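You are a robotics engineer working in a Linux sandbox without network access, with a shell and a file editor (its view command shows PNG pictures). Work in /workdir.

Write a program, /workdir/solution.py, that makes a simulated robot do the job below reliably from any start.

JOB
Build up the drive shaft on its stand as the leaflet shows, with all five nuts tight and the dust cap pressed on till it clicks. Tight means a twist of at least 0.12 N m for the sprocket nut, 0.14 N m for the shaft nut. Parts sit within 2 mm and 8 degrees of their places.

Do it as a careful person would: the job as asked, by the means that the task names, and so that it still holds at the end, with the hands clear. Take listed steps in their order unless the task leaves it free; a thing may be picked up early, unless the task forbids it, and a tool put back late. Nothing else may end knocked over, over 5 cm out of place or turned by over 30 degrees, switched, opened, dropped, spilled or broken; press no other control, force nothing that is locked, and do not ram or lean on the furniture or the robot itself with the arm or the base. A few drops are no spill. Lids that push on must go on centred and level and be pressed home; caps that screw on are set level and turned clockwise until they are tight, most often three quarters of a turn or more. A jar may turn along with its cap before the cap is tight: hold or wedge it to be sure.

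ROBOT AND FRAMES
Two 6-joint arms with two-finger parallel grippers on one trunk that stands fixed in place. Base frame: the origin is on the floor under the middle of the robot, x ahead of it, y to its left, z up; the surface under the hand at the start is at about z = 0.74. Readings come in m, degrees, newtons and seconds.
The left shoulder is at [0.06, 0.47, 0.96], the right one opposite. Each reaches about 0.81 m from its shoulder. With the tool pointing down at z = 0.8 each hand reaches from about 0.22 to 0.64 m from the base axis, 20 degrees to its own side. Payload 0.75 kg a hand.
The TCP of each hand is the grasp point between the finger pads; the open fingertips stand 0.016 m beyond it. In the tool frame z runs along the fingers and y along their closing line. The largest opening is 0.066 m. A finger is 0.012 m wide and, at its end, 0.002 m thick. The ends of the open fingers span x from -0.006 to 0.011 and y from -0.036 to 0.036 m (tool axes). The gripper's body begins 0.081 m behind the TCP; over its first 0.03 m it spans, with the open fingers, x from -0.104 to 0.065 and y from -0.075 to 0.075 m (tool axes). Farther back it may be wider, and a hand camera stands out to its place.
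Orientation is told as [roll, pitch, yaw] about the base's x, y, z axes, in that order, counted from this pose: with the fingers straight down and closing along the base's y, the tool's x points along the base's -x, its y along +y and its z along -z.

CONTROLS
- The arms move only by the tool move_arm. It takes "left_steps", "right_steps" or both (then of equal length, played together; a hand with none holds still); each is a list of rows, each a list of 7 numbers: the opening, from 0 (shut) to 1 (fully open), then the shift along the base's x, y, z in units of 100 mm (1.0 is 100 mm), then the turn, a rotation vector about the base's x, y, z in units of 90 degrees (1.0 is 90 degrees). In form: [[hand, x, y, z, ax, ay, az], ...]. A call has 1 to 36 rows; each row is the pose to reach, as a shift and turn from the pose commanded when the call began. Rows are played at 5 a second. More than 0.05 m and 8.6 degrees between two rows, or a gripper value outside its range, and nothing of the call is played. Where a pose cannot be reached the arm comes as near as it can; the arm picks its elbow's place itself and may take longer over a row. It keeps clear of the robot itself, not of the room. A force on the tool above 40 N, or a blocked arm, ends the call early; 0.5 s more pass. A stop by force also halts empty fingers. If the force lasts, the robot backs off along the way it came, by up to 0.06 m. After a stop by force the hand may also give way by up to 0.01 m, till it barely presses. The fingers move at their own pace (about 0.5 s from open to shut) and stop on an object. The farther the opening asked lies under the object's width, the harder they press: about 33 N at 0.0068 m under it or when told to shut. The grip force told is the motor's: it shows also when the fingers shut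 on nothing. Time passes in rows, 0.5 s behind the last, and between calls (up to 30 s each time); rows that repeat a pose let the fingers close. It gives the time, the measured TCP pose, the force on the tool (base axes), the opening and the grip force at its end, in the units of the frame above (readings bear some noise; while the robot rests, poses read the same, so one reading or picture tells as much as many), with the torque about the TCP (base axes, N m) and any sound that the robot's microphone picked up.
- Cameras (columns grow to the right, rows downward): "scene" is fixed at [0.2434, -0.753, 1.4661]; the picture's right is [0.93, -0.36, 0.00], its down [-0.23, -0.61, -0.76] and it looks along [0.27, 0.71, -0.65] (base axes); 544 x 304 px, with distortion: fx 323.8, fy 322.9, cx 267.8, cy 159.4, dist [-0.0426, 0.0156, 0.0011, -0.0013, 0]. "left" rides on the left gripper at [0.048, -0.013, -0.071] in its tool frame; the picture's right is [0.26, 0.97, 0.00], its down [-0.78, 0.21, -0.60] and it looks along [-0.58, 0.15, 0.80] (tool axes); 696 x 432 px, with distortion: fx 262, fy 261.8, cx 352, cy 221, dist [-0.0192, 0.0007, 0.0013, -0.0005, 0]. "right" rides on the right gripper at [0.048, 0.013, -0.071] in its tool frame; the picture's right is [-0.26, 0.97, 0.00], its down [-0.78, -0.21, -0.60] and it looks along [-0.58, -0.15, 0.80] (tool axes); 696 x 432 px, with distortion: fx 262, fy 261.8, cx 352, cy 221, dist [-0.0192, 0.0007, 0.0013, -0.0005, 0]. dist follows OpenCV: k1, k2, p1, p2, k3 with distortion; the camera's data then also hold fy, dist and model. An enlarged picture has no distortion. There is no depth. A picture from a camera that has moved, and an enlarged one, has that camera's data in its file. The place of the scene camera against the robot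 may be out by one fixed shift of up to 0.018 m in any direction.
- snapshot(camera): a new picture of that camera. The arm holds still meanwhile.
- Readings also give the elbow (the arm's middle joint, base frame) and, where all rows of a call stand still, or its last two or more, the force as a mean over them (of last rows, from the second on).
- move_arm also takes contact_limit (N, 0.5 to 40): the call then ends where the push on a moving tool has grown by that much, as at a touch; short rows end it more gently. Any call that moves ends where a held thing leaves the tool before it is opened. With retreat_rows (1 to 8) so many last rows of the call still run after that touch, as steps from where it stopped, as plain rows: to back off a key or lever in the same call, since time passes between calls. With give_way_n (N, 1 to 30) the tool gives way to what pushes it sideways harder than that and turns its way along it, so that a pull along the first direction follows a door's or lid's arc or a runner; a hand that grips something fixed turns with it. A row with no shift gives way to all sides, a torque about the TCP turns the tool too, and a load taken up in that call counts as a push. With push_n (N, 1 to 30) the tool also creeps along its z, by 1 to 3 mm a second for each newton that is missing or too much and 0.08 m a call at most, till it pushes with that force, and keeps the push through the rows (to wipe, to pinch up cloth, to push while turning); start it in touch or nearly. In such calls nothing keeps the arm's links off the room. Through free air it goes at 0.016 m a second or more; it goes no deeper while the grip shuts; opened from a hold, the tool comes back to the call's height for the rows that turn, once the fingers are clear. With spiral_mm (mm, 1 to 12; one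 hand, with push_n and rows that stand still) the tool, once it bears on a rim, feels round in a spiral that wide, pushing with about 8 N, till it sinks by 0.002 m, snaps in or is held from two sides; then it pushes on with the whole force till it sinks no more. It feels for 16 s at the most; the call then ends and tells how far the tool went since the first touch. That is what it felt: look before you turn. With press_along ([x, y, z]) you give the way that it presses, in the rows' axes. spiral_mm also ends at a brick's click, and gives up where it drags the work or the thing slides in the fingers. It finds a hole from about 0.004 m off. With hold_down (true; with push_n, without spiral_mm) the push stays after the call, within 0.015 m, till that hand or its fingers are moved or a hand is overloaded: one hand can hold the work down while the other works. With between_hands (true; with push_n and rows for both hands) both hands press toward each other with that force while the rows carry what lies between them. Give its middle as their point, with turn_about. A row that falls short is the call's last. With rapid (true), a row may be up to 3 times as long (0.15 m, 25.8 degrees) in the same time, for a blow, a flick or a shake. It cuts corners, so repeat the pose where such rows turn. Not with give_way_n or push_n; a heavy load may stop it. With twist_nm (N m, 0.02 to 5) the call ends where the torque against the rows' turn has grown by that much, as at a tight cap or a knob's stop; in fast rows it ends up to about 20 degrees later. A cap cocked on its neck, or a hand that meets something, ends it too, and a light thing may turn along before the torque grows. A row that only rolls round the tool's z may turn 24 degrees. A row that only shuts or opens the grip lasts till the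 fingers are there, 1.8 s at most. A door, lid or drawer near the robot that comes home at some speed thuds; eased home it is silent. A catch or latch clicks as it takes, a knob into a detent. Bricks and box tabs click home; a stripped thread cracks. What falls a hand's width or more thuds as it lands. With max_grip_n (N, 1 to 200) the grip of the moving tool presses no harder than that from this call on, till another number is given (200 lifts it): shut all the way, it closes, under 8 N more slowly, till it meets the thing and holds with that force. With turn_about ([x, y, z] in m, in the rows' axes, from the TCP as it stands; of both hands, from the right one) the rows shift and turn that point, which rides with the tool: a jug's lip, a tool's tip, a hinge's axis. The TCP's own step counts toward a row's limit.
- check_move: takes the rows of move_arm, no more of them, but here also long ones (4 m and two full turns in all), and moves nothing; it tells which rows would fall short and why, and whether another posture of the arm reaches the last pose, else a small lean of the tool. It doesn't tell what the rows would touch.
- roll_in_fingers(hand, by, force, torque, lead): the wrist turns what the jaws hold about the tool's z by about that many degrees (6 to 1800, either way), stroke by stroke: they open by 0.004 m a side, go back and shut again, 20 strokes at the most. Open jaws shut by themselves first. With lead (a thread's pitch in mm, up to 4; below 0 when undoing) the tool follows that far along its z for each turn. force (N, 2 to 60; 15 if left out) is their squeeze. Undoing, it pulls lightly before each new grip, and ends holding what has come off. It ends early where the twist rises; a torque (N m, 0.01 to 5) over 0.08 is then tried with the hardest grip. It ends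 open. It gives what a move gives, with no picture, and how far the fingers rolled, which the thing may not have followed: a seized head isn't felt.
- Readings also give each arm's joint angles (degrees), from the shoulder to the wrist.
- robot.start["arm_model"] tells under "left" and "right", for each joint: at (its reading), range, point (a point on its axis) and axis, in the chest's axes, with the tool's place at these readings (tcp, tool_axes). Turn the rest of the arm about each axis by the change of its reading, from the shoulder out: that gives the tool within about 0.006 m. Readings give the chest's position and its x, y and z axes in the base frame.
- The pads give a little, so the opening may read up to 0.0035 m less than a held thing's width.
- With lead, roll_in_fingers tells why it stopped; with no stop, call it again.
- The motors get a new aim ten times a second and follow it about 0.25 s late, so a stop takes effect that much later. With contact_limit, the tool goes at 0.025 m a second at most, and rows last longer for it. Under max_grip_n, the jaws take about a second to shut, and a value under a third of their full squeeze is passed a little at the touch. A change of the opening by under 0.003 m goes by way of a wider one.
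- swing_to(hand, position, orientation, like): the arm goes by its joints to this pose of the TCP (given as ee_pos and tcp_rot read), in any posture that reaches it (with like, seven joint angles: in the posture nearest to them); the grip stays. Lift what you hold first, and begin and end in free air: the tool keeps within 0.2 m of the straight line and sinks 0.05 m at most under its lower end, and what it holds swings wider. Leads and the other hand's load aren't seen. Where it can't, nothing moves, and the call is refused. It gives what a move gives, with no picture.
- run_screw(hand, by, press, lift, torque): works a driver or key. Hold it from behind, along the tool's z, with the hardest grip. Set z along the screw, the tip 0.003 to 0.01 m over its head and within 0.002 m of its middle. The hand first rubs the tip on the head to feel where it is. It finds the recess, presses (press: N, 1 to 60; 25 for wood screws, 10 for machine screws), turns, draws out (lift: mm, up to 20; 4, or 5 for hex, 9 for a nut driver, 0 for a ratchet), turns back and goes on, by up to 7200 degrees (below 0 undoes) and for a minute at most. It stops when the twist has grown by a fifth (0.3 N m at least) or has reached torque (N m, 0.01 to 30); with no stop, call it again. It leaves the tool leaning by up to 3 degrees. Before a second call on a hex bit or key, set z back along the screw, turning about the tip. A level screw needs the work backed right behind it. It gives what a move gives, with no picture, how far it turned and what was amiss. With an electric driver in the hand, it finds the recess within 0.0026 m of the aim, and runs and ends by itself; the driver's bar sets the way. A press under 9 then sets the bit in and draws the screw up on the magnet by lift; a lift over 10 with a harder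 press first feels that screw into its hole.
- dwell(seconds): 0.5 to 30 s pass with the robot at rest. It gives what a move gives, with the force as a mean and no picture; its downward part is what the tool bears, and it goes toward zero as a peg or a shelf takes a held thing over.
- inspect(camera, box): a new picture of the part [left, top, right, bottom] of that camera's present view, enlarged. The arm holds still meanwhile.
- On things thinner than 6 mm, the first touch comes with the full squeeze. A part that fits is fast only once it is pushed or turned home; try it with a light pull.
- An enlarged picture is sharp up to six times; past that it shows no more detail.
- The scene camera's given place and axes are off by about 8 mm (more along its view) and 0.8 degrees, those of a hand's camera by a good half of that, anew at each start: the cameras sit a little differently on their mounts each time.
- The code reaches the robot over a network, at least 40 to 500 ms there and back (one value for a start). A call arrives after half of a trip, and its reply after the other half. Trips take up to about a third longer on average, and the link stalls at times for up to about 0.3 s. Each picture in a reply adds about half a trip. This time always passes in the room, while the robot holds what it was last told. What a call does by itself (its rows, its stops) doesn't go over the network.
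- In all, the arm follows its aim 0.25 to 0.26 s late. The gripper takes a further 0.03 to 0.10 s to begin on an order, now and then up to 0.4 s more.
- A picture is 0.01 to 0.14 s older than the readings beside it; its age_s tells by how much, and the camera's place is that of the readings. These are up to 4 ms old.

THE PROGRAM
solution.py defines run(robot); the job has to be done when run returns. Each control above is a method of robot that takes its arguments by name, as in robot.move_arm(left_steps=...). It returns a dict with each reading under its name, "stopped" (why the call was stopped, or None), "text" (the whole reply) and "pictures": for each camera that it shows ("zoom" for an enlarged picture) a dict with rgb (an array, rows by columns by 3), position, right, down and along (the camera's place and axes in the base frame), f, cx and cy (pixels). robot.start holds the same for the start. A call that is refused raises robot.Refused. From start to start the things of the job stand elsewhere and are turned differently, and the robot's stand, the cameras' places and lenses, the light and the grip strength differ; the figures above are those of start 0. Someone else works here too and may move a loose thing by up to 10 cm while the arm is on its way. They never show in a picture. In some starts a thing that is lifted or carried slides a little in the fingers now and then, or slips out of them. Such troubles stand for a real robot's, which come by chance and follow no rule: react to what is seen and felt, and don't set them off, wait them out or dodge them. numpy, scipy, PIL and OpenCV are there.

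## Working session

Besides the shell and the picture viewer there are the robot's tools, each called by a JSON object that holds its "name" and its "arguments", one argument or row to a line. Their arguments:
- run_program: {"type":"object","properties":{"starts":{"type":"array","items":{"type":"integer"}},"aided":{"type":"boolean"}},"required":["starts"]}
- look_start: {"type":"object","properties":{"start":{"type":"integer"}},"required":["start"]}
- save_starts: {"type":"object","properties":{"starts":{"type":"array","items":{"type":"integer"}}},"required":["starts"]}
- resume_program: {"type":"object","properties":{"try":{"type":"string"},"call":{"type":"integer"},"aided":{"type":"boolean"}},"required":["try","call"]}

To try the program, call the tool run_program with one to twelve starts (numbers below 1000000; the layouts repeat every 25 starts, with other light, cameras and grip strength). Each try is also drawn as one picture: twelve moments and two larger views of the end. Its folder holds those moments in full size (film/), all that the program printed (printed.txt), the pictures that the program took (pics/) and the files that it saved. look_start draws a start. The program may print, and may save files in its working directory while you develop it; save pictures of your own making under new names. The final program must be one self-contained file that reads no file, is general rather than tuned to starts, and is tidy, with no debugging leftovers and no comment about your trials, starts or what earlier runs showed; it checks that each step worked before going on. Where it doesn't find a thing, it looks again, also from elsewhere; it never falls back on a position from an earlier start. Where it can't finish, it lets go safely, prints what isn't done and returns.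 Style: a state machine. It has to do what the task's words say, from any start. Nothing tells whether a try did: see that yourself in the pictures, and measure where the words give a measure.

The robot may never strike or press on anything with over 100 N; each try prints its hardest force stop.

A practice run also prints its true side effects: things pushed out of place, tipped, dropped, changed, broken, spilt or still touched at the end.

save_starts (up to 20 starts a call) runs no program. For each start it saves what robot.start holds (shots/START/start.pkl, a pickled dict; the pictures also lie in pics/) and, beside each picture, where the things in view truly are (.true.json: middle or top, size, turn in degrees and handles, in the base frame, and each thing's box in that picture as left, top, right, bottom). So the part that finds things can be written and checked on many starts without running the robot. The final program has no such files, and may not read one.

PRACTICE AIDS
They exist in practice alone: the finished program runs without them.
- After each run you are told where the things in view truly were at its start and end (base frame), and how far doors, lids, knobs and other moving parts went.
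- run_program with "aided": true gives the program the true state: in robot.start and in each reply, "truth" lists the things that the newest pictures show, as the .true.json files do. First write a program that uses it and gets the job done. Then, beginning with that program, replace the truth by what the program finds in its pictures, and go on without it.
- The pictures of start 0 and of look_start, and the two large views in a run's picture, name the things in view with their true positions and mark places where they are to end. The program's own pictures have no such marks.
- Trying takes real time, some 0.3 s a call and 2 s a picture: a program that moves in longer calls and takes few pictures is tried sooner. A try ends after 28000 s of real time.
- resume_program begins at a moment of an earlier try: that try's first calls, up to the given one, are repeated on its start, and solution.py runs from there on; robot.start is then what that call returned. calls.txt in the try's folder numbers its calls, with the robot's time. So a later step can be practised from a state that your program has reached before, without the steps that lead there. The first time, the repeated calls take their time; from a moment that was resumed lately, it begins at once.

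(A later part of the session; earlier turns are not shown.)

```bash
cd /workdir; cat src/n_hands.py src/o_mount.py src/p_screw.py
```

```text
# ----------------------------------------------------------------------------
# Taking a part, holding it and putting it down on the mat
# ----------------------------------------------------------------------------

class Lost(Trouble):
    """A part is not where it was thought to be."""

    def __init__(self, part, fallen):
        super().__init__(f"the {part.kind.name} is not where it was")
        self.part, self.fallen = part, fallen


def grips(arm, kind):
    return kind.width - 4 * MM < arm.gap < kind.width_at(0.0) + 6 * MM


def confirm_take(cell, take):
    """Goes over the part and looks at it; tells whether it lies as the take was planned for."""
    arm, part, was = take.arm, take.part, take.part.T
    cell.travel(arm, drawn_back(take.hand), take.gaps[0])
    view = arm.look(part.centre, part.kind.radius + 14 * MM)
    T, score = refit(cell, part, view)
    note("seen", score, difference(T @ part.kind.middle, was @ part.kind.middle) * U, judge(cell, part.kind, T))  # dev
    show("seen", view, part.kind, T, score)  # dev
    if score < SEEN:
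        raise Lost(part, False)
    part.T = T
    change = difference(T @ part.kind.middle, was @ part.kind.middle)
    return norm(change[:3]) < 4.5 * MM and norm(change[3:]) < 9 * DEG and take.crowding(cell.space()) < math.inf


def close_on(arm, part, hand, grip):
    """Brings the open fingers to their place at a part and closes them."""
    arm.move(drawn_back(hand, 1 * MM), learn=False)
    note("down", difference(arm.T, hand) * U, arm.force)  # dev
    if arm.above(hand) > 5.5 * MM:
        raise Trouble(f"the fingers do not get down beside the {part.kind.name}")
    arm.settle(hand, (1.0, 2.0, 1.2))
    note("settled", difference(arm.T, hand) * U)  # dev
    arm.set_gap(part.kind.width - 12 * MM)
    note("closed", arm.gap * 1e3, arm.squeeze, difference(arm.T, hand) * U)  # dev
    if not grips(arm, part.kind):
        raise Trouble(f"the fingers have missed the {part.kind.name}")
    arm.held, arm.hold, arm.strength, part.mounted = part, inv(grip), arm.squeeze, False


def take_up(cell, take):
    arm, hand = take.arm, take.hand
    close_on(arm, take.part, hand, take.grip)
    arm.move(drawn_back(hand))
    measure_hold(cell, arm, *[inv(take.approach)] * (take.width > take.part.kind.width_at(0.0)))


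def measure_hold(cell, arm, *guesses):
    """Looks how the held part sits in the fingers."""
    kind = arm.held.kind
    if not grips(arm, kind):
        raise Trouble(f"the {kind.name} has slipped from the fingers")
    view = arm.look((arm.T @ arm.hold @ kind.middle)[:3, 3], kind.radius + 14 * MM)
    hand = view.frame.T
    T = hand @ arm.hold
    more = [turned_about(shifted(T, slid * MM * hand[:3, 2]), hand[:3, 3], swung * DEG * hand[:3, 1])
            for slid, swung in ((3, 0), (0, -13), (0, 13), (7, 0), (4, -25), (4, 25))]
    found, score = best_fit(kind, [T, *(hand @ hold for hold in guesses)], more, view, [],
                            1.8 * MM, 4 * DEG, None, kind.hexagonal)
    note("hold", score, difference(inv(hand) @ found @ kind.middle, arm.hold @ kind.middle) * U, arm.gap * 1e3, judge(cell, kind, found))  # dev
    show("hold", view, kind, found, score)  # dev
    if score < SEEN:
        raise Trouble(f"the {kind.name} is not seen in the fingers")
    arm.hold = inv(hand) @ (unspun(found, T) if kind.hexagonal else found)
    return view  # dev


def place_on_mat(cell, arm, seat):
    """Where the held part can be put down as it sits in the fingers: its pose when let go, and at rest."""
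    part, space = arm.held, cell.space()
    take = Take(arm, part, np.eye(4), inv(arm.hold), arm.gap + 1 * MM, 4 * MM)
    options = [(cost + effort + 4 * lying, poses) for lying in (False, True)[:1 + part.kind.tall]
               for cost, spot in free_spots(cell, part, arm, seat) for effort, poses in stagings(space, take, spot, lying)]
    if not options:
        raise Trouble(f"there is no place to put the {part.kind.name} down")
    return min(options, key=lambda option: option[0])[1]


def put_down(cell, arm, seat, poses=None):
    """Leaves the held part on the mat, in the planned poses if the way it sits in the fingers allows."""
    def feasible():
        hand, gaps = poses[0] @ inv(arm.hold), (arm.gap + 9 * MM, arm.gap)
        return strain_along(arm, [hand, drawn_back(hand)]) + crowding(cell.space(), arm, shifted(hand, MM * UP), gaps) < math.inf

    part = arm.held
    poses = poses if poses and feasible() else place_on_mat(cell, arm, seat)
    cell.travel(arm, drawn_back(poses[0] @ inv(arm.hold)))
    measure_hold(cell, arm)
    if not feasible():
        raise Trouble(f"the {part.kind.name} has shifted in the fingers")
    hand = poses[0] @ inv(arm.hold)
    arm.move(shifted(hand, 4 * MM * UP))
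    arm.move(hand, learn=False)
    note("set", difference(arm.T, hand) * U, arm.force)  # dev
    if arm.above(hand) > 4 * MM:
        raise Trouble(f"the {part.kind.name} does not get down to the mat")
    part.T, part.shunned, part.vetted = shifted(poses[1], (arm.T - hand)[:3, 3] * [1, 1, 0]), [], True
    arm.held = None
    arm.set_gap(arm.gap + 11 * MM)
    arm.move(drawn_back(hand))


# ----------------------------------------------------------------------------
# Mounting a part on the stand
# ----------------------------------------------------------------------------

LEDGES = np.array([163, 144, 82]) * MM + MAT_TOP
SIDESTEPS = [np.zeros(3)] + [2 * MM * along(a * DEG) for a in (0, 180, 60, 240, 120, 300)]


class Caught(Trouble):
    """A part has come to rest on an edge above its seat."""


def fit_group(view, group, hiding, centre, shift, spins):
    """Fits shapes that move as one and stay level (shape, pose, matched): the agreement and their displacement."""
    results = []
    for spin in spins:
        frame = Frame(pose(None, centre), shift, 0.1 * DEG, 6 * DEG, 0.7 * MM)
        frame.T = frame.T @ pose(turn_z(spin * DEG))
        bodies = [Body(shape, frame, shifted(T, -centre), matched) for shape, T, matched in group] + hiding
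        fit([view], bodies, np.geomspace(2 * shift, 0.6 * MM, 7))
        marks = np.array([agreement([view], body, bodies, 0.3 * MM) for body in bodies if body.matched])
        results.append((marks.prod(1).sum() / (marks[:, 1].sum() + 5), frame.T @ pose(None, -centre)))
    return max(results, key=lambda result: result[0])


def move_stand(cell, shift, spin, parts):
    """Notes that the stand has slid, and that these parts have turned about its axis."""
    for part in cell.parts:
        if part.mounted:
            part.T = shifted(turned_about(part.T, cell.stand.point(0), spin * UP * (part in parts)), shift)
    cell.stand.T = shifted(cell.stand.T, shift)


def sight_sprocket(cell, arm, view, without):
    """Notes how the sprocket and its hub have turned or slid; returns by how much they still seem out of place."""
    wheel = [cell.mounted(kind) for kind in (SPROCKET_HUB, SPROCKET)]
    if None in wheel or without in wheel:
        return np.zeros(3)
    others = [part for part in cell.parts if part.mounted and part is not without and part not in wheel]
    group = [(part.kind.shape, part.T, part in wheel) for part in wheel + others] + [(SHAFT, cell.stand.T, False)]
    hiding = [Body(without.kind.shape, Frame(arm.T @ arm.hold if arm.held else without.T), None, False, 1.5 * MM)]
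    centre = cell.stand.point(0.145)
    score, moved = fit_group(view, group, hiding, centre, 1.5 * MM, (0, -5, 5))
    shift = carry(moved, centre) - centre
    note("wheel", score, shift * 1e3, heading(moved[:, 0]) / DEG)  # dev
    show("wheel", view, SPROCKET, moved @ wheel[1].T, score)  # dev
    if score < SEEN:
        raise Trouble("the sprocket is not seen in its place")
    slid = shift * [1, 1, 0] * (norm(shift[:2]) > 2 * MM)
    move_stand(cell, slid, heading(moved[:, 0]), wheel + [part for part in others if part.kind is SPROCKET_NUT])
    return shift - slid


def find_stand_again(cell, arm):
    """Looks at the stand from the side and notes where it is now."""
    stand, space = cell.stand, cell.space()
    for gauging in GAUGING:
        T = gauging_pose(arm, stand, *gauging)
        q = arm.model.joints_for(T)
        if q is None or min(space.room(arm, q, arm.gap)) < 0.03:
            continue
        cell.travel(arm, T)
        view, stack = arm.look(stand.point(0.07), 0.125), [part for part in cell.parts if part.mounted]
        group = [(PLATE, stand.T, True), (SHAFT, stand.T, False), *((part.kind.shape, part.T, False) for part in stack)]
        hiding = [Body(part.kind.shape, Frame(part.T), None, False) for part in cell.at_rest() if not part.mounted]
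        score, moved = max((fit_group(view, group, hiding, stand.point(0), shift, spins)
                            for shift, spins in ((2 * MM, (0,)), (12 * MM, (0, -10, 10, -20)))), key=lambda result: result[0])
        shift, spin = (carry(moved, stand.point(0)) - stand.point(0)) * [1, 1, 0], heading(moved[:, 0])
        note("stand again", score, shift * 1e3, spin / DEG)  # dev
        if score > SEEN:
            if norm(shift) > 1.5 * MM or abs(spin) > 1.5 * DEG:
                move_stand(cell, shift, spin, stack)
                stand.T = stand.T @ pose(turn_z(spin))
            return
    raise Trouble("the stand is not seen in its place")


def lower(arm, seat, T, drop):
    """Slides the held part down to drop above T, and feels at each ledge that it has got past."""
    goal = T @ inv(arm.hold)
    heights = [height for height in LEDGES - T[2, 3] if drop + 5 * MM < height < arm.above(goal) - 5 * MM]
    for height in heights + [drop + 0.5 * MM]:
        arm.move(shifted(goal, height * UP), 0.007, learn=False)
        note("lower", height * 1e3, difference(arm.T, shifted(goal, height * UP)) * U, arm.force)  # dev
        caught = arm.above(goal)
        if caught > height + 3.5 * MM:
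            goal = ease_in(arm, seat, goal, caught)
            arm.move(shifted(goal, height * UP), 0.007, learn=False)
            if arm.above(goal) > height + 3.5 * MM:
                raise Caught(f"the {seat.kind.name} sticks on its way down")
    return goal


def ease_in(arm, seat, goal, caught):
    """Bears on a part that has caught and turns it to and fro till it sinks; returns the hand's new goal."""
    for angle in (0, 2.5, 5, 7.5, -2.5, -5, -7.5) if seat.keyed else (0, 6, -6):
        turned = turned_about(goal, seat.T[:3, 3], angle * DEG * UP)
        arm.move(shifted(turned, (caught - 9 * MM) * UP), learn=False)
        note("ease", angle, (arm.above(goal) - caught) * 1e3, arm.force)  # dev
        if arm.above(goal) < caught - 2.5 * MM:
            return turned
    raise Caught(f"the {seat.kind.name} has caught on an edge")


def start_thread(arm, seat, goal):
    """Presses the held nut lightly onto its thread and gives it its first turn."""
    pressed = shifted(goal, -6 * MM * UP)
    arm.move(pressed, 0.004, learn=False)
    note("pressed", difference(arm.T, goal) * U, arm.force)  # dev
    if arm.above(goal) > 2.3 * MM:
        raise Caught(f"the {seat.kind.name} does not meet its thread")
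    arm.held.mounted, arm.held = True, None
    turns = [turned_about(pressed, seat.T[:3, 3], -share * seat.twist * UP) for share in eased(seat.twist / (7 * DEG))]
    arm.follow([arm.joints_for(T) for T in turns], learn=False)
    note("turned", difference(arm.T, turns[-1]) * U, arm.force, arm.torque)  # dev
    arm.move(arm.T, learn=False)


def press_cap(arm, goal):
    """Pushes the held cap home; it tells that it is there by its click."""
    for force in (6, 10, 14, 19):
        if not clicked(arm):
            arm.push(force, goal)
            note("push", force, difference(arm.T, goal) * U, arm.force, arm.sounds)  # dev
    arm.push(0, arm.T)
    if not clicked(arm):
        raise Caught("the dust cap does not click")


def clicked(arm):
    """Whether the last thing heard of the cap was that it went home."""
    words = [word for sound in arm.sounds for word in sound.replace(",", " ").split() if word in ("snap", "click", "pop")]
    return bool(words) and words[-1] != "pop"


def let_go(arm, kind):
    arm.held = None
    arm.set_gap(kind.width + (11 if kind.hexagonal else 8) * MM)
    back_off(arm)


def back_off(arm):
    """Draws the open fingers away from what they were at."""
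    for by in (APPROACH, 0.6 * APPROACH, 0.3 * APPROACH):
        if arm.model.joints_for(withdrawn(arm.T, by)) is not None:
            return arm.move(withdrawn(arm.T, by))


def measure_mounted(cell, arm, part, rises=()):
    """Looks at a part on the stand and notes its pose; rises are other heights (mm) at which it may sit."""
    kind = part.kind
    view = arm.look(part.centre, max(kind.radius + 14 * MM, 40 * MM * bool(cell.mounted(SPROCKET))))
    seeming = sight_sprocket(cell, arm, view, part)
    T = shifted(part.T, seeming)
    found, score = best_fit(kind, [T], [shifted(T, rise * MM * UP) for rise in rises], view, cell.scenery(without=part),
                            1.0 * MM, 2.5 * DEG, 1.5 * MM, kind.hexagonal)
    note("mounted", score, difference(found, T) * U, (found[2, 3] - seeming[2] - MAT_TOP) * 1e3, judge(cell, kind, found))  # dev
    show("mounted", view, kind, found, score)  # dev
    if score < SEEN or norm((found - T)[:2, 3]) > 3 * MM:
        raise Trouble(f"the {kind.name} is not seen on its seat")
    part.T = pose(found[:3, :3], [*part.T[:2, 3], found[2, 3] - seeming[2]])


# ----------------------------------------------------------------------------
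# Running a nut down. The jaws are the torque wrench: a tight nut wedges them
# apart, which at this squeeze takes over 0.2 N m
# ----------------------------------------------------------------------------

WRENCH_SQUEEZE, WEDGED, DOWN = 22.0, 1.0 * MM, 1.0 * MM


class Wrench:
    """A hand that turns one nut stroke by stroke."""

    def __init__(self, cell, nut, final):
        self.cell, self.nut, self.final, self.pitch = cell, nut, final, THREADS[nut.kind]
        self.strokes = plan_strokes(cell, nut, final)[1]
        if self.strokes is None:
            raise Trouble(f"no arm can turn the {nut.kind.name}")
        self.arm, self.span = self.strokes.arm, self.strokes.span
        self.wide = nut.kind.width + 12 * MM
        self.shut = nut.kind.width - 6.8 * MM * WRENCH_SQUEEZE / max(self.arm.strength, WRENCH_SQUEEZE)
        self.at, self.torques = self.span / 2, []
        note("wrench", self.arm.hand, self.strokes.lean / DEG, self.span / DEG, (self.strokes.lowest - final) * 1e3, self.shut * 1e3)  # dev

    def hand(self, turned):
        return self.strokes.hand(turned, self.nut.T[2, 3])

    def turns_left(self):
        return (self.nut.T[2, 3] - self.final) / self.pitch

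    def come_near(self):
        self.cell.travel(self.arm, withdrawn(self.hand(self.at), 0.6 * APPROACH), self.wide)
        self.look()
        self.arm.move(self.hand(self.at))
        self.arm.settle(self.hand(self.at), (1.2, 1.5, 1.2))

    def look(self):
        self.arm.set_gap(self.wide)
        measure_mounted(self.cell, self.arm, self.nut, (-2, 2, -4, 4))
        self.strokes.axis = self.nut.centre

    def square(self):
        """How far into a stroke the jaws are square to the nut's flats."""
        return (self.strokes.azimuth - heading(self.nut.T[:, 0]) - 30 * DEG + 4 * DEG) % (60 * DEG) - 4 * DEG

    def swing_back(self, to):
        """The rows that open the jaws, take them back along the stroke and close them."""
        rows = [(self.arm.joints_for(self.hand(self.at + share * (to - self.at))), self.wide)
                for share in (0, *eased(abs(to - self.at) / (24 * DEG)))]
        self.at = to
        return rows + [rows[-1], (rows[-1][0], self.shut)]

    def swing_on(self, to, step=24 * DEG):
        """The rows that turn the nut with the closed jaws."""
        rows = []
        for turned in self.at + (to - self.at) * eased((to - self.at) / step):
            sunk = min(self.pitch * (turned - self.at) / (2 * math.pi), max(self.nut.T[2, 3] - self.final, 0))
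            self.nut.T = shifted(self.nut.T, -sunk * UP) @ pose(turn_z(self.at - turned))
            self.at = turned
            rows.append((self.arm.joints_for(self.hand(turned)), self.shut))
        return rows + rows[-1:]

    def spin_down(self, turns):
        """Quick strokes, for no more than so many turns."""
        left, start, rows = 2 * math.pi * turns, self.square(), []
        while left >= self.span - start:
            left -= self.span - start
            rows += self.swing_back(start) + self.swing_on(self.span)
            start = 0.0
            if len(rows) > 20 or left < self.span:
                self.arm.cycle(rows)
                self.torques.append(self.arm.torque[2])
                note("spin", len(rows), left / DEG, self.arm.gap * 1e3, self.arm.squeeze, self.arm.torque[2], self.arm.force, difference(self.arm.T, self.hand(self.at))[:3] * 1e3)  # dev
                rows = []
                if self.arm.gap > self.nut.kind.width + WEDGED:
                    return

    def tighten(self, turns):
        """Short steps, for about so many turns; tells what ended them early: "wedged" jaws or a "stiff" turn."""
        arm, left, start = self.arm, 2 * math.pi * turns, self.square()
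        while left > 0:
            arm.cycle(self.swing_back(start))
            least, count = arm.gap, max(1, round((self.span - start) / (15 * DEG)))
            note("grip", start / DEG, arm.gap * 1e3, arm.squeeze, arm.torque[2])  # dev
            if not grips(arm, self.nut.kind):
                raise Trouble(f"the jaws have missed the {self.nut.kind.name}")
            for turned in np.linspace(start, self.span, count + 1)[1:]:
                arm.follow([q for q, _ in self.swing_on(turned, 12 * DEG)[:-1]], learn=False)
                note("step", turned / DEG, arm.gap * 1e3, arm.squeeze, arm.torque[2], arm.force)  # dev
                if arm.gap > least + WEDGED:
                    return "wedged"
                if self.torques and arm.torque[2] > np.median(self.torques) + 0.3:
                    return "stiff"
                least = min(least, arm.gap)
                self.torques.append(arm.torque[2])
            left, start = left - (self.span - start), 0.0
        return None


def screw_down(cell, nut, final):
    """Runs a started nut down and makes it tight."""
    wrench = Wrench(cell, nut, final)
    wrench.come_near()
    counted, stiff = wrench.turns_left(), 0
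    for _ in range(9):
        seen, ending = wrench.turns_left(), None
        left = seen if seen > counted + 1 else min(seen, counted)
        if left > 1.05:
            wrench.spin_down(min(left - 0.6, 3.05))
        else:
            ending = wrench.tighten(1.0)
        counted = wrench.turns_left() - seen + left
        wrench.look()
        note("round", ending, seen, counted, wrench.turns_left())  # dev
        stiff += ending == "stiff"
        if (ending == "wedged" or ending and stiff > 1) and nut.T[2, 3] < final + DOWN:
            return back_off(wrench.arm)
    raise Trouble(f"the {nut.kind.name} does not get tight")
```

```bash
cd /workdir; cat src/m_find.py src/z_job.py
```

```text
# ----------------------------------------------------------------------------
# Finding parts: their hues say where to try, their edges say what is there
# ----------------------------------------------------------------------------

HUES = {"mat": (0, 0), "wood": (0.45, -0.11), "grey": (0.28, 0.15), "gold": (0.3, -0.55),
        "blue": (-0.2, 0.65), "purple": (0.75, 0.85), "red": (1.15, 0.03)}
UNSEEN = len(HUES)
RECOGNISED, SEEN, WELL_SEEN = 0.39, 0.32, 0.55


def hues_of(view):
    """Each pixel's hue, judged against the mat's green."""
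    light = np.log(cv2.GaussianBlur(view.rgb.astype(np.float32), (0, 0), 0.8) + 8)
    tint = light[..., ::2] - light[..., 1:2]
    green = tint[(tint[..., 0] < -0.13) & (tint[..., 1] < -0.04)]
    tint -= np.median(green, 0) if len(green) > 2000 else (-0.27, -0.19)
    return np.argmin([((tint - np.float32(hue)) ** 2).sum(2) for hue in HUES.values()], 0).astype(np.uint8)


def unexplained(cell, view, hues):
    """The hues, but UNSEEN on known things, and where grey may be the floor or the leaflet."""
    def enlarged(mask):
        mask = cv2.dilate(mask.reshape(pixels.shape[:2]).astype(np.uint8), np.ones((3, 3)))
        return cv2.resize(mask, tuple(view.size), interpolation=cv2.INTER_NEAREST) > 0

    pixels = np.dstack(np.meshgrid(*(np.arange(1.5, size, 4) for size in view.size)))
    places = view.on_level(pixels, TABLE_TOP).reshape(-1, 3)
    x, y, _ = carry(inv(cell.board), places).T
    beyond = enlarged((x < TABLE_EDGE) | (x > LEAFLET_FOOT) & (np.abs(y) < 0.34))
    known = enlarged(~in_sight(places, view.T[:3, 3], cell.scenery() + view.fingers))
    return np.where(known | beyond & (hues == list(HUES).index("grey")), UNSEEN, hues)


def share_of_hue(views, maps, points, hue):
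    """For each row of points, the share of their sightings that show this hue."""
    hits, sightings = np.zeros(len(points)), np.zeros(len(points))
    for view, hues in zip(views, maps):
        near = view.inside(view.project(points[:, 0]), -60)
        pixels = view.project(points[near])
        column, row = np.moveaxis(np.clip(pixels.round().astype(int), 0, view.size - 1), -1, 0)
        seen = np.where(view.inside(pixels), hues[row, column], UNSEEN)
        hits[near] += (seen == list(HUES).index(hue)).sum(1)
        sightings[near] += (seen != UNSEEN).sum(1)
    return hits / (sightings + 0.4 * points.shape[1])


def board_edge(x, y):
    """How far a point on the board's axes lies beyond the board's edge, and the way out over it."""
    beyond = [BOARD[0, 0] - x, x - BOARD[1, 0], BOARD[0, 1] - y, y - BOARD[1, 1]]
    side = int(np.argmax(beyond))
    return beyond[side], along([math.pi, 0, -math.pi / 2, math.pi / 2][side])


def resting_poses(kind, x, y, fallen):
    """The poses, on the board's axes, in which a part can rest with its middle over this point."""
    beyond, out = board_edge(x, y)
    step, radius, half = -BOARD[0, 2], kind.radius, kind.height / 2
    level = 0.0 if beyond < 0 else -step
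    ways = []
    if beyond < 4 * MM:
        ways.append((np.eye(3), 0.0))
    if beyond > radius - 4 * MM:
        ways.append((np.eye(3), -step))
    if -4 * MM < beyond < radius + half:
        tilt = 0.0
        for _ in range(4):
            tilt = math.atan2(step, max(beyond - half * math.sin(tilt), 0) + radius * math.cos(tilt))
        ways.append((turn(np.cross(UP, out) * tilt), -step))
    if kind is WASHER and norm(np.array([x, y, 0]) - np.mean(STICKS, 0)[:3, 3]) < 15 * MM:
        ways = [(np.eye(3), STICK.points[:, 2].max())]
    if fallen and not kind.reversible:
        ways += [(R @ OVER[:3, :3], low) for R, low in ways]
    if kind.tall and (fallen or kind is not CAP):
        ways += [(turn_z(spin * DEG) @ turn_y(math.pi / 2), level) for spin in range(0, 180, 20)]
    return [pose(R, [x, y, low - ((kind.skin - half * UP) @ R[2]).min()]) @ inv(kind.middle) for R, low in ways]


def likely_poses(cell, kind, count, views, maps, spots, fallen):
    """The resting poses near the spots whose outlines are best filled with the kind's hues."""
    probes = np.array([place[:3, 3] + [*at, rise * half] for place, (radius, _, _, half) in kind.shape.hulls
                       if radius > 5 * MM and half > MM for at in around(radius - (5.5 if kind is BEARING else 2) * MM, 12)
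                       for rise in ((0.9,) if kind.hue == "grey" or kind is BEARING else (-0.7, 0.9))])
    pitch = max(2.5 * MM, kind.radius / 12)
    x, y, _ = carry(inv(cell.board), spots).T
    grid = np.array(list(itertools.product(*(np.arange(v.min() - 0.03, v.max() + 0.03, pitch) for v in (x, y)), [0])))
    grid = grid[(grid[:, 0] > TABLE_EDGE) & ((grid[:, 0] < LEAFLET_FOOT) | (np.abs(grid[:, 1]) > 0.28))]
    near = kind.middle[:3, 3] + np.array([[*at, -0.005] for at in around(0.7 * kind.radius, 8)])
    shares = share_of_hue(views, maps, carry(cell.board, grid[:, None] + near), kind.hue)
    grid = grid[np.argsort(-shares)[:min(1500, (shares > 0.12).sum())]]
    poses = np.array([cell.board @ T for x, y, _ in grid for T in resting_poses(kind, x, y, fallen)]).reshape(-1, 4, 4)
    shares = share_of_hue(views, maps, probes @ poses[:, :3, :3].transpose(0, 2, 1) + poses[:, None, :3, 3], kind.hue)
    centres, chosen, places = (poses @ kind.middle)[:, :3, 3], [], 0
    while places < count and shares.max(initial=0) > 0.2:
        best = shares.argmax()
        here = np.linalg.norm(centres - centres[best], axis=1) < kind.shape.extent
        rivals = np.where(here & (shares > 0.72 * shares[best]), shares, 0)
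        for _ in range(4):
            if rivals.max() > 0:
                chosen.append(poses[rivals.argmax()])
                likeness = poses[:, :3, 2] @ chosen[-1][:3, 2]
                rivals[(likeness > 0.99) | (abs(chosen[-1][2, 2]) < 0.4) & (np.abs(poses[:, 2, 2]) < 0.4)] = 0
        shares[here], places = 0, places + 1
    return chosen + [turned_over(kind, T) for T in chosen if abs(T[2, 2]) < 0.4 and not kind.reversible]


def unspun(T, like, period=None):
    """The pose T turned about its own axis till it is most like another: by whole periods, or freely."""
    spin = heading(like[:3, 0] @ swing(T[:3, 2], like[:3, 2]) @ T[:3, :2])
    return T @ pose(turn_z(spin - wrap(spin, period) if period else spin))


def fit_shape(kind, T, views, hiding, shift, tilt, height=None, spun=False):
    """Fits a part to the views, starting at T; returns its pose and how well the pictures bear it out.

    With spun, its turn about its own axis is unknown and is searched for.
    """
    frame = Frame(T @ kind.middle, shift, tilt, max(tilt, 10 * DEG) if spun else tilt, height)
    body = Body(kind.shape, frame, inv(kind.middle))
    bodies = [body, *hiding]
    reaches = np.geomspace(max(2 * shift, 1.5 * MM), 0.6 * MM, 6)

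    def try_spins(spins, tolerance):
        start, marks = frame.T, []
        for spin in spins:
            frame.T = start @ pose(turn_z(spin))
            marks.append(agreement(views, body, bodies, tolerance)[0])
        best = pose(turn_z(spins[int(np.argmax(marks))]))
        frame.T, frame.prior = start @ best, frame.prior @ best

    if spun and kind.period:
        fit(views, bodies, reaches[:3 if kind.radius > 30 * MM else 1])
        try_spins(np.arange(0, kind.alike - 0.01, min(1.5 * MM / kind.radius, 12 * DEG)), 0.9 * MM)
        fit(views, bodies, reaches[1:])
        try_spins(np.arange(0, kind.period - 0.01, kind.alike), 0.3 * MM)
    else:
        fit(views, bodies, reaches)
    return unspun(body.T, T, kind.period), agreement(views, body, bodies)[0]


def best_views(kind, T, views, scenery):
    """The views that show most of a part at T, each free to give a little."""
    def shown(view):
        points = carry(T, kind.skin[::3])
        points = points[view.inside(view.project(points))]
        share = in_sight(points, view.T[:3, 3], scenery + view.fingers).sum() / len(kind.skin[::3])
        return share ** 2 * view.scale_at(T[:3, 3]) * (share > 0.5)

    chosen = []
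    for mark, k in sorted(((shown(view), k) for k, view in enumerate(views)), reverse=True)[:3]:
        if mark > 0:
            chosen.append(copy.copy(views[k]))
            chosen[-1].frame = Frame(views[k].frame.T, 1.2 * MM, 0.02 * DEG)
    return chosen


def levelled(cell, kind, T):
    """A pose that is nearly flat on the mat or the table, made quite so; any other, kept above the table."""
    x, y, _ = carry(inv(cell.board), (T @ kind.middle)[:3, 3])
    for rest in resting_poses(kind, x, y, False)[:1]:
        if rest[2, 2] == 1 and angle_between(T[:3, 2], UP) < 4 * DEG and abs((cell.board @ rest - T)[2, 3]) < 4 * MM:
            return pose(turn_z(heading(T[:, 0])), (cell.board @ rest)[:3, 3])
    level = MAT_TOP if board_edge(x, y)[0] < -kind.radius else TABLE_TOP
    return shifted(T, max(0.0, level - carry(T, kind.shape.points)[:, 2].min()) * UP)


def best_fit(kind, starts, more, view, hiding, *leeway):
    """The best fit to one view from any of the starts, or from more of them if those leave doubt."""
    best = starts[0], 0.0
    for k, T in enumerate(starts + more):
        if k < len(starts) or best[1] < WELL_SEEN:
            best = max(best, fit_shape(kind, T, [view], hiding, *leeway), key=lambda found: found[1])
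    return best


def refit(cell, part, view):
    """Fits a loose part to a close view of it; returns its pose and how well the view bears it out."""
    kind, flat = part.kind, part.T[2, 2] > 0.9999
    starts = [part.T] + [turned_over(kind, part.T)] * (part.lying and not kind.reversible)
    more = [shifted(part.T, 3 * MM * along(a * DEG)) for a in (0, 120, 240)]
    T, score = best_fit(kind, starts, more, view, cell.scenery(without=part),
                        2.5 * MM, (1.5 if flat else 4) * DEG, (1.2 if flat else 2) * MM, not part.lying)
    return levelled(cell, kind, T), score


def recognise(cell, views, hues, spots, kinds, fallen):
    """Adds to the cell's parts the best finds of these kinds (one for each entry); returns their kinds."""
    maps, scenery = [unexplained(cell, *each) for each in zip(views, hues)], cell.scenery()
    found, added = [], []
    for kind in dict.fromkeys(kinds):
        for T in likely_poses(cell, kind, kinds.count(kind) + 2, views, maps, spots, fallen):
            seen = best_views(kind, T, views, scenery)
            if seen:
                T, score = fit_shape(kind, T, seen, scenery, 2 * MM + kind.radius / 15, 5 * DEG, 1.5 * MM, abs(T[2, 2]) > 0.4)
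                part = Part(kind, levelled(cell, kind, T))
                doubts = [other for other in cell.doubted if other.kind is kind and norm(other.centre - part.centre) < 6 * MM]
                part.shunned = [hand for other in doubts for hand in other.shunned]
                found.append((score - 0.06 * len(doubts), part))
    for score, part in sorted(found, key=lambda each: -each[0]):
        if score > RECOGNISED and added.count(part.kind) < kinds.count(part.kind) \
                and not any(part.overlaps(other) for other in cell.parts):
            cell.parts.append(part)
            added.append(part.kind)
            note("found", part.kind.name, score, part.centre * 1e3, math.acos(part.T[2, 2]) / DEG)  # dev
    return added


def find_parts(cell, views, spots, fallen=False):
    """Searches the views for the parts whose places are not known, large ones first."""
    hues = [hues_of(view) for view in views]
    for least, most in ((30 * MM, 1.0), (18 * MM, 30 * MM), (0.0, 18 * MM)):
        while True:
            kinds = [kind for kind in cell.missing() if least < kind.radius <= most]
            if not kinds or not recognise(cell, views, hues, spots, kinds, fallen):
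                break


# ----------------------------------------------------------------------------
# The state machine: each state does one thing, checks it and names the next
# ----------------------------------------------------------------------------

class Job:
    SETBACKS, SEARCHES = 16, 5

    def __init__(self, robot):
        self.cell, self.troubles = Cell(robot), (Trouble, robot.Refused, ValueError, np.linalg.LinAlgError)
        self.unready, self.ungauged = list(self.cell.arms.values()), list(self.cell.arms.values())
        self.done, self.setbacks, self.searches, self.trouble = 0, 0, 0, None
        self.last_seen, self.fallen = None, False
        self.seat = self.take = self.staging = self.target = self.goal = None
        self.catches = self.checks = self.looks = 0

    def run(self):
        state = self.calibrate
        while state:
            try:
                enter(self, state)  # dev
                state = state()
            except self.troubles as trouble:
                blame(trouble)  # dev
                self.trouble, self.setbacks = trouble, self.setbacks + 1
                state = self.recover if self.setbacks <= self.SETBACKS else self.finish

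    @property
    def arm(self):
        return self.take.arm

    @property
    def part(self):
        return self.take.part

    def calibrate(self):
        """Measures the cameras' mounts and the arms' errors, and finds the stand."""
        while self.unready:
            ready_arm(self.unready[0])
            self.unready.pop(0)
        while self.ungauged:
            gauge_arm(self.cell, self.ungauged[0])
            self.ungauged.pop(0)
        return self.plan

    def search(self):
        """Looks for the parts whose places are not known: first near where one was lost, then all over the table."""
        cell, twist = self.cell, (0, 12, -12)[self.searches % 3] * DEG
        near, self.last_seen, self.searches = self.last_seen, None, self.searches + 1
        spots = table_spots(cell) if near is None else table_spots(cell, near, 0.14)
        find_parts(cell, survey(cell, spots, twist), spots, self.fallen or self.searches > 2)
        return self.plan

    def plan(self):
        """Chooses the next part to take, and how."""
        cell, self.take = self.cell, None
        if self.done == len(LEAFLET):
            return self.finish
        self.seat, missing = Seat(cell, *LEAFLET[self.done]), cell.missing()
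        at_hand = any(part.kind is self.seat.kind and not part.mounted for part in cell.parts)
        if missing and self.searches < (3 if at_hand else self.SEARCHES):
            return self.search
        if not at_hand:
            self.trouble = Trouble(f"no {self.seat.kind.name} is to be found")
            return self.finish
        cost, self.take, *poses = plan_step(cell, self.seat)
        if self.take is None:
            part = next(part for part in cell.parts if part.kind is self.seat.kind and not part.mounted)
            raise Lost(part, False) if self.setbacks % 2 == 0 else Trouble(f"no arm gets at the {part.kind.name}")
        self.staging, self.catches, self.checks = poses if poses[0] is not None else None, 0, 0
        note("plan", self.part.kind.name, cost, self.arm.hand, self.take.lean / DEG, self.part.centre * 1e3, self.staging and self.staging[1][:3, 3] * 1e3)  # dev
        return self.approach

    def approach(self):
        """Goes over the part and makes sure that it lies as planned for."""
        self.looks += 1
        if confirm_take(self.cell, self.take):
            return self.pick
        if self.looks > 4:
            raise Trouble(f"the {self.part.kind.name} looks different each time")
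        return self.plan

    def pick(self):
        self.looks = 0
        take_up(self.cell, self.take)
        return self.stage if self.staging else self.carry

    def stage(self):
        """Puts the part down on the mat, to be taken anew."""
        poses, self.staging = self.staging, None
        put_down(self.cell, self.arm, self.seat, poses)
        return self.plan

    def carry(self):
        """Brings the part over its seat."""
        self.seat = Seat(self.cell, *LEAFLET[self.done])
        cost, self.target, _ = self.seat.best(self.arm, inv(self.arm.hold))
        note("carry", cost)  # dev
        if cost == math.inf or self.part.kind is not self.seat.kind or self.catches >= len(SIDESTEPS):
            return self.stage
        self.cell.travel(self.arm, shifted(self.target @ inv(self.arm.hold), (self.seat.rise + HOVER) * UP))
        return self.align

    def align(self):
        """Looks at the part and its seat once more, and sets the part just above the tip that it goes over."""
        cell, arm, seeming = self.cell, self.arm, np.zeros(3)
        measure_hold(cell, arm)
        peek(cell, arm, self.seat)  # dev
        if cell.mounted(SPROCKET):
            seeming = sight_sprocket(cell, arm, arm.look(self.seat.T[:3, 3], 45 * MM), self.part)
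            self.seat = Seat(cell, *LEAFLET[self.done])
        self.target = pose(self.target[:3, :3], self.seat.T[:3, 3] + seeming + SIDESTEPS[self.catches])
        if self.seat.judge(arm, self.target @ inv(arm.hold))[0] == math.inf:
            raise Trouble(f"the {self.part.kind.name} has shifted in the fingers")
        top = shifted(self.target @ inv(arm.hold), (self.seat.rise + 4 * MM) * UP)
        arm.move(top)
        arm.settle(top, (0.8, 0.8, 2.0))
        note("top", difference(arm.T, top) * U)  # dev
        return self.mount

    def mount(self):
        """Slides the part onto its seat, starts its thread or presses it home, and lets go."""
        arm, part, seat = self.arm, self.part, self.seat
        drop = seat.judge(arm, self.target @ inv(arm.hold))[1]
        arm.sounds.clear()
        self.goal = lower(arm, seat, self.target, drop)
        part.T = pose((self.goal @ arm.hold)[:3, :3], seat.T[:3, 3])
        if part.kind in THREADS:
            start_thread(arm, seat, self.goal)
        elif part.kind is CAP:
            press_cap(arm, self.goal)
        part.mounted = True
        let_go(arm, part.kind)
        return self.check

    def check(self):
        """Looks whether the part sits on its seat."""
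        cell, arm, part = self.cell, self.arm, self.part
        self.checks += 1
        if self.checks > 1:
            find_stand_again(cell, arm)
            self.seat = Seat(cell, *LEAFLET[self.done])
            cell.travel(arm, withdrawn(self.target @ inv(arm.hold), APPROACH + 10 * MM * self.checks))
        if self.checks > 4:
            raise Lost(part, True)
        rises = [rise for rise in (3.5, 7, 11, 15, 20, -3) if rise < self.seat.rise / MM + 2]
        measure_mounted(cell, arm, part, rises)
        self.checks = 0
        high = part.T[2, 3] - self.seat.T[2, 3]
        if high > (2.5 if part.kind in THREADS else 1.9) * MM or part.kind is CAP and not clicked(arm):
            self.setbacks += 1
            return self.regrip if self.setbacks <= self.SETBACKS else self.finish
        return self.screw if part.kind in THREADS else self.advance

    def regrip(self):
        """Takes hold again of a part that has not reached its seat."""
        arm, part = self.arm, self.part
        place = pose(self.target[:3, :3], part.T[:3, 3])
        hand = unspun(place, self.goal @ arm.hold) @ self.take.grip
        self.cell.travel(arm, withdrawn(hand, 0.6 * APPROACH), part.kind.width + 9 * MM)
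        close_on(arm, part, hand, self.take.grip)
        return self.mount

    def screw(self):
        screw_down(self.cell, self.part, self.seat.final)
        return self.advance

    def advance(self):
        """Books the step as done."""
        self.part.T = pose(turn_z(heading(self.part.T[:, 0])), [*self.part.T[:2, 3], self.seat.final])
        self.done, self.setbacks, self.searches, self.fallen = self.done + 1, 0, 0, False
        return self.plan

    def recover(self):
        """Gets the hands free after a trouble, and chooses where to go on."""
        cell, trouble = self.cell, self.trouble
        if self.ungauged:
            return self.calibrate
        if self.take and not self.part.mounted and not self.arm.held:
            self.part.shunned.append(self.take.hand)
        for arm in cell.arms.values():
            if arm.held and not grips(arm, arm.held.kind):
                arm.held.T = arm.T @ arm.hold
                trouble, arm.held = Lost(arm.held, True), None
        if isinstance(trouble, Lost) and trouble.part in cell.parts:
            cell.parts.remove(trouble.part)
            cell.doubted.append(trouble.part)
            self.last_seen, self.fallen, self.searches, self.take = trouble.part.centre, trouble.fallen, 0, None
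        self.catches = min(self.catches + isinstance(trouble, Caught), len(SIDESTEPS))
        for arm in cell.arms.values():
            get_clear(cell, arm)
        if self.take and self.arm.held:
            return self.carry
        return self.check if self.take and self.part.mounted else self.plan

    def finish(self):
        """Leaves nothing in the hands, draws both arms back and says what is left undone."""
        cell = self.cell
        for arm in sorted(cell.arms.values(), key=lambda arm: arm.held is None) if cell.board is not None else ():
            try:
                if self.done < len(LEAFLET):
                    get_clear(cell, arm)
                if arm.held:
                    put_down(cell, arm, self.seat)
                cell.park(arm)
            except self.troubles as trouble:
                print(f"The {arm.hand} arm could not be cleared: {trouble}.")
        if self.done == len(LEAFLET):
            print("The drive shaft is built up, its five nuts are tight and the dust cap has clicked home.")
        else:
            print(f"Stopped, as {self.trouble}. Not done: {', '.join(step[0].name for step in LEAFLET[self.done:])}.")


def get_clear(cell, arm):
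    """Lifts a held part off the stand or the mat; an empty hand opens and draws back."""
    if cell.parked(arm):
        return
    if arm.held:
        part = arm.T @ arm.hold
        on_shaft = norm((part[:3, 3] - cell.stand.point(0))[:2]) < 8 * MM
        rise = MAT_TOP + (SHAFT_TIP + HOVER if on_shaft else 0.04) - part[2, 3]
        arm.move(shifted(arm.T, max(rise, 15 * MM * (not on_shaft)) * UP), 0.01, learn=False)
        return
    if arm.squeeze > 3:
        arm.move(arm.T, learn=False)
        arm.set_gap(arm.gap + 9 * MM)
    if min(cell.space().room(arm, arm.q, arm.gap)) < 0.02:
        back_off(arm)


def run(robot):
    Job(robot).run()
```

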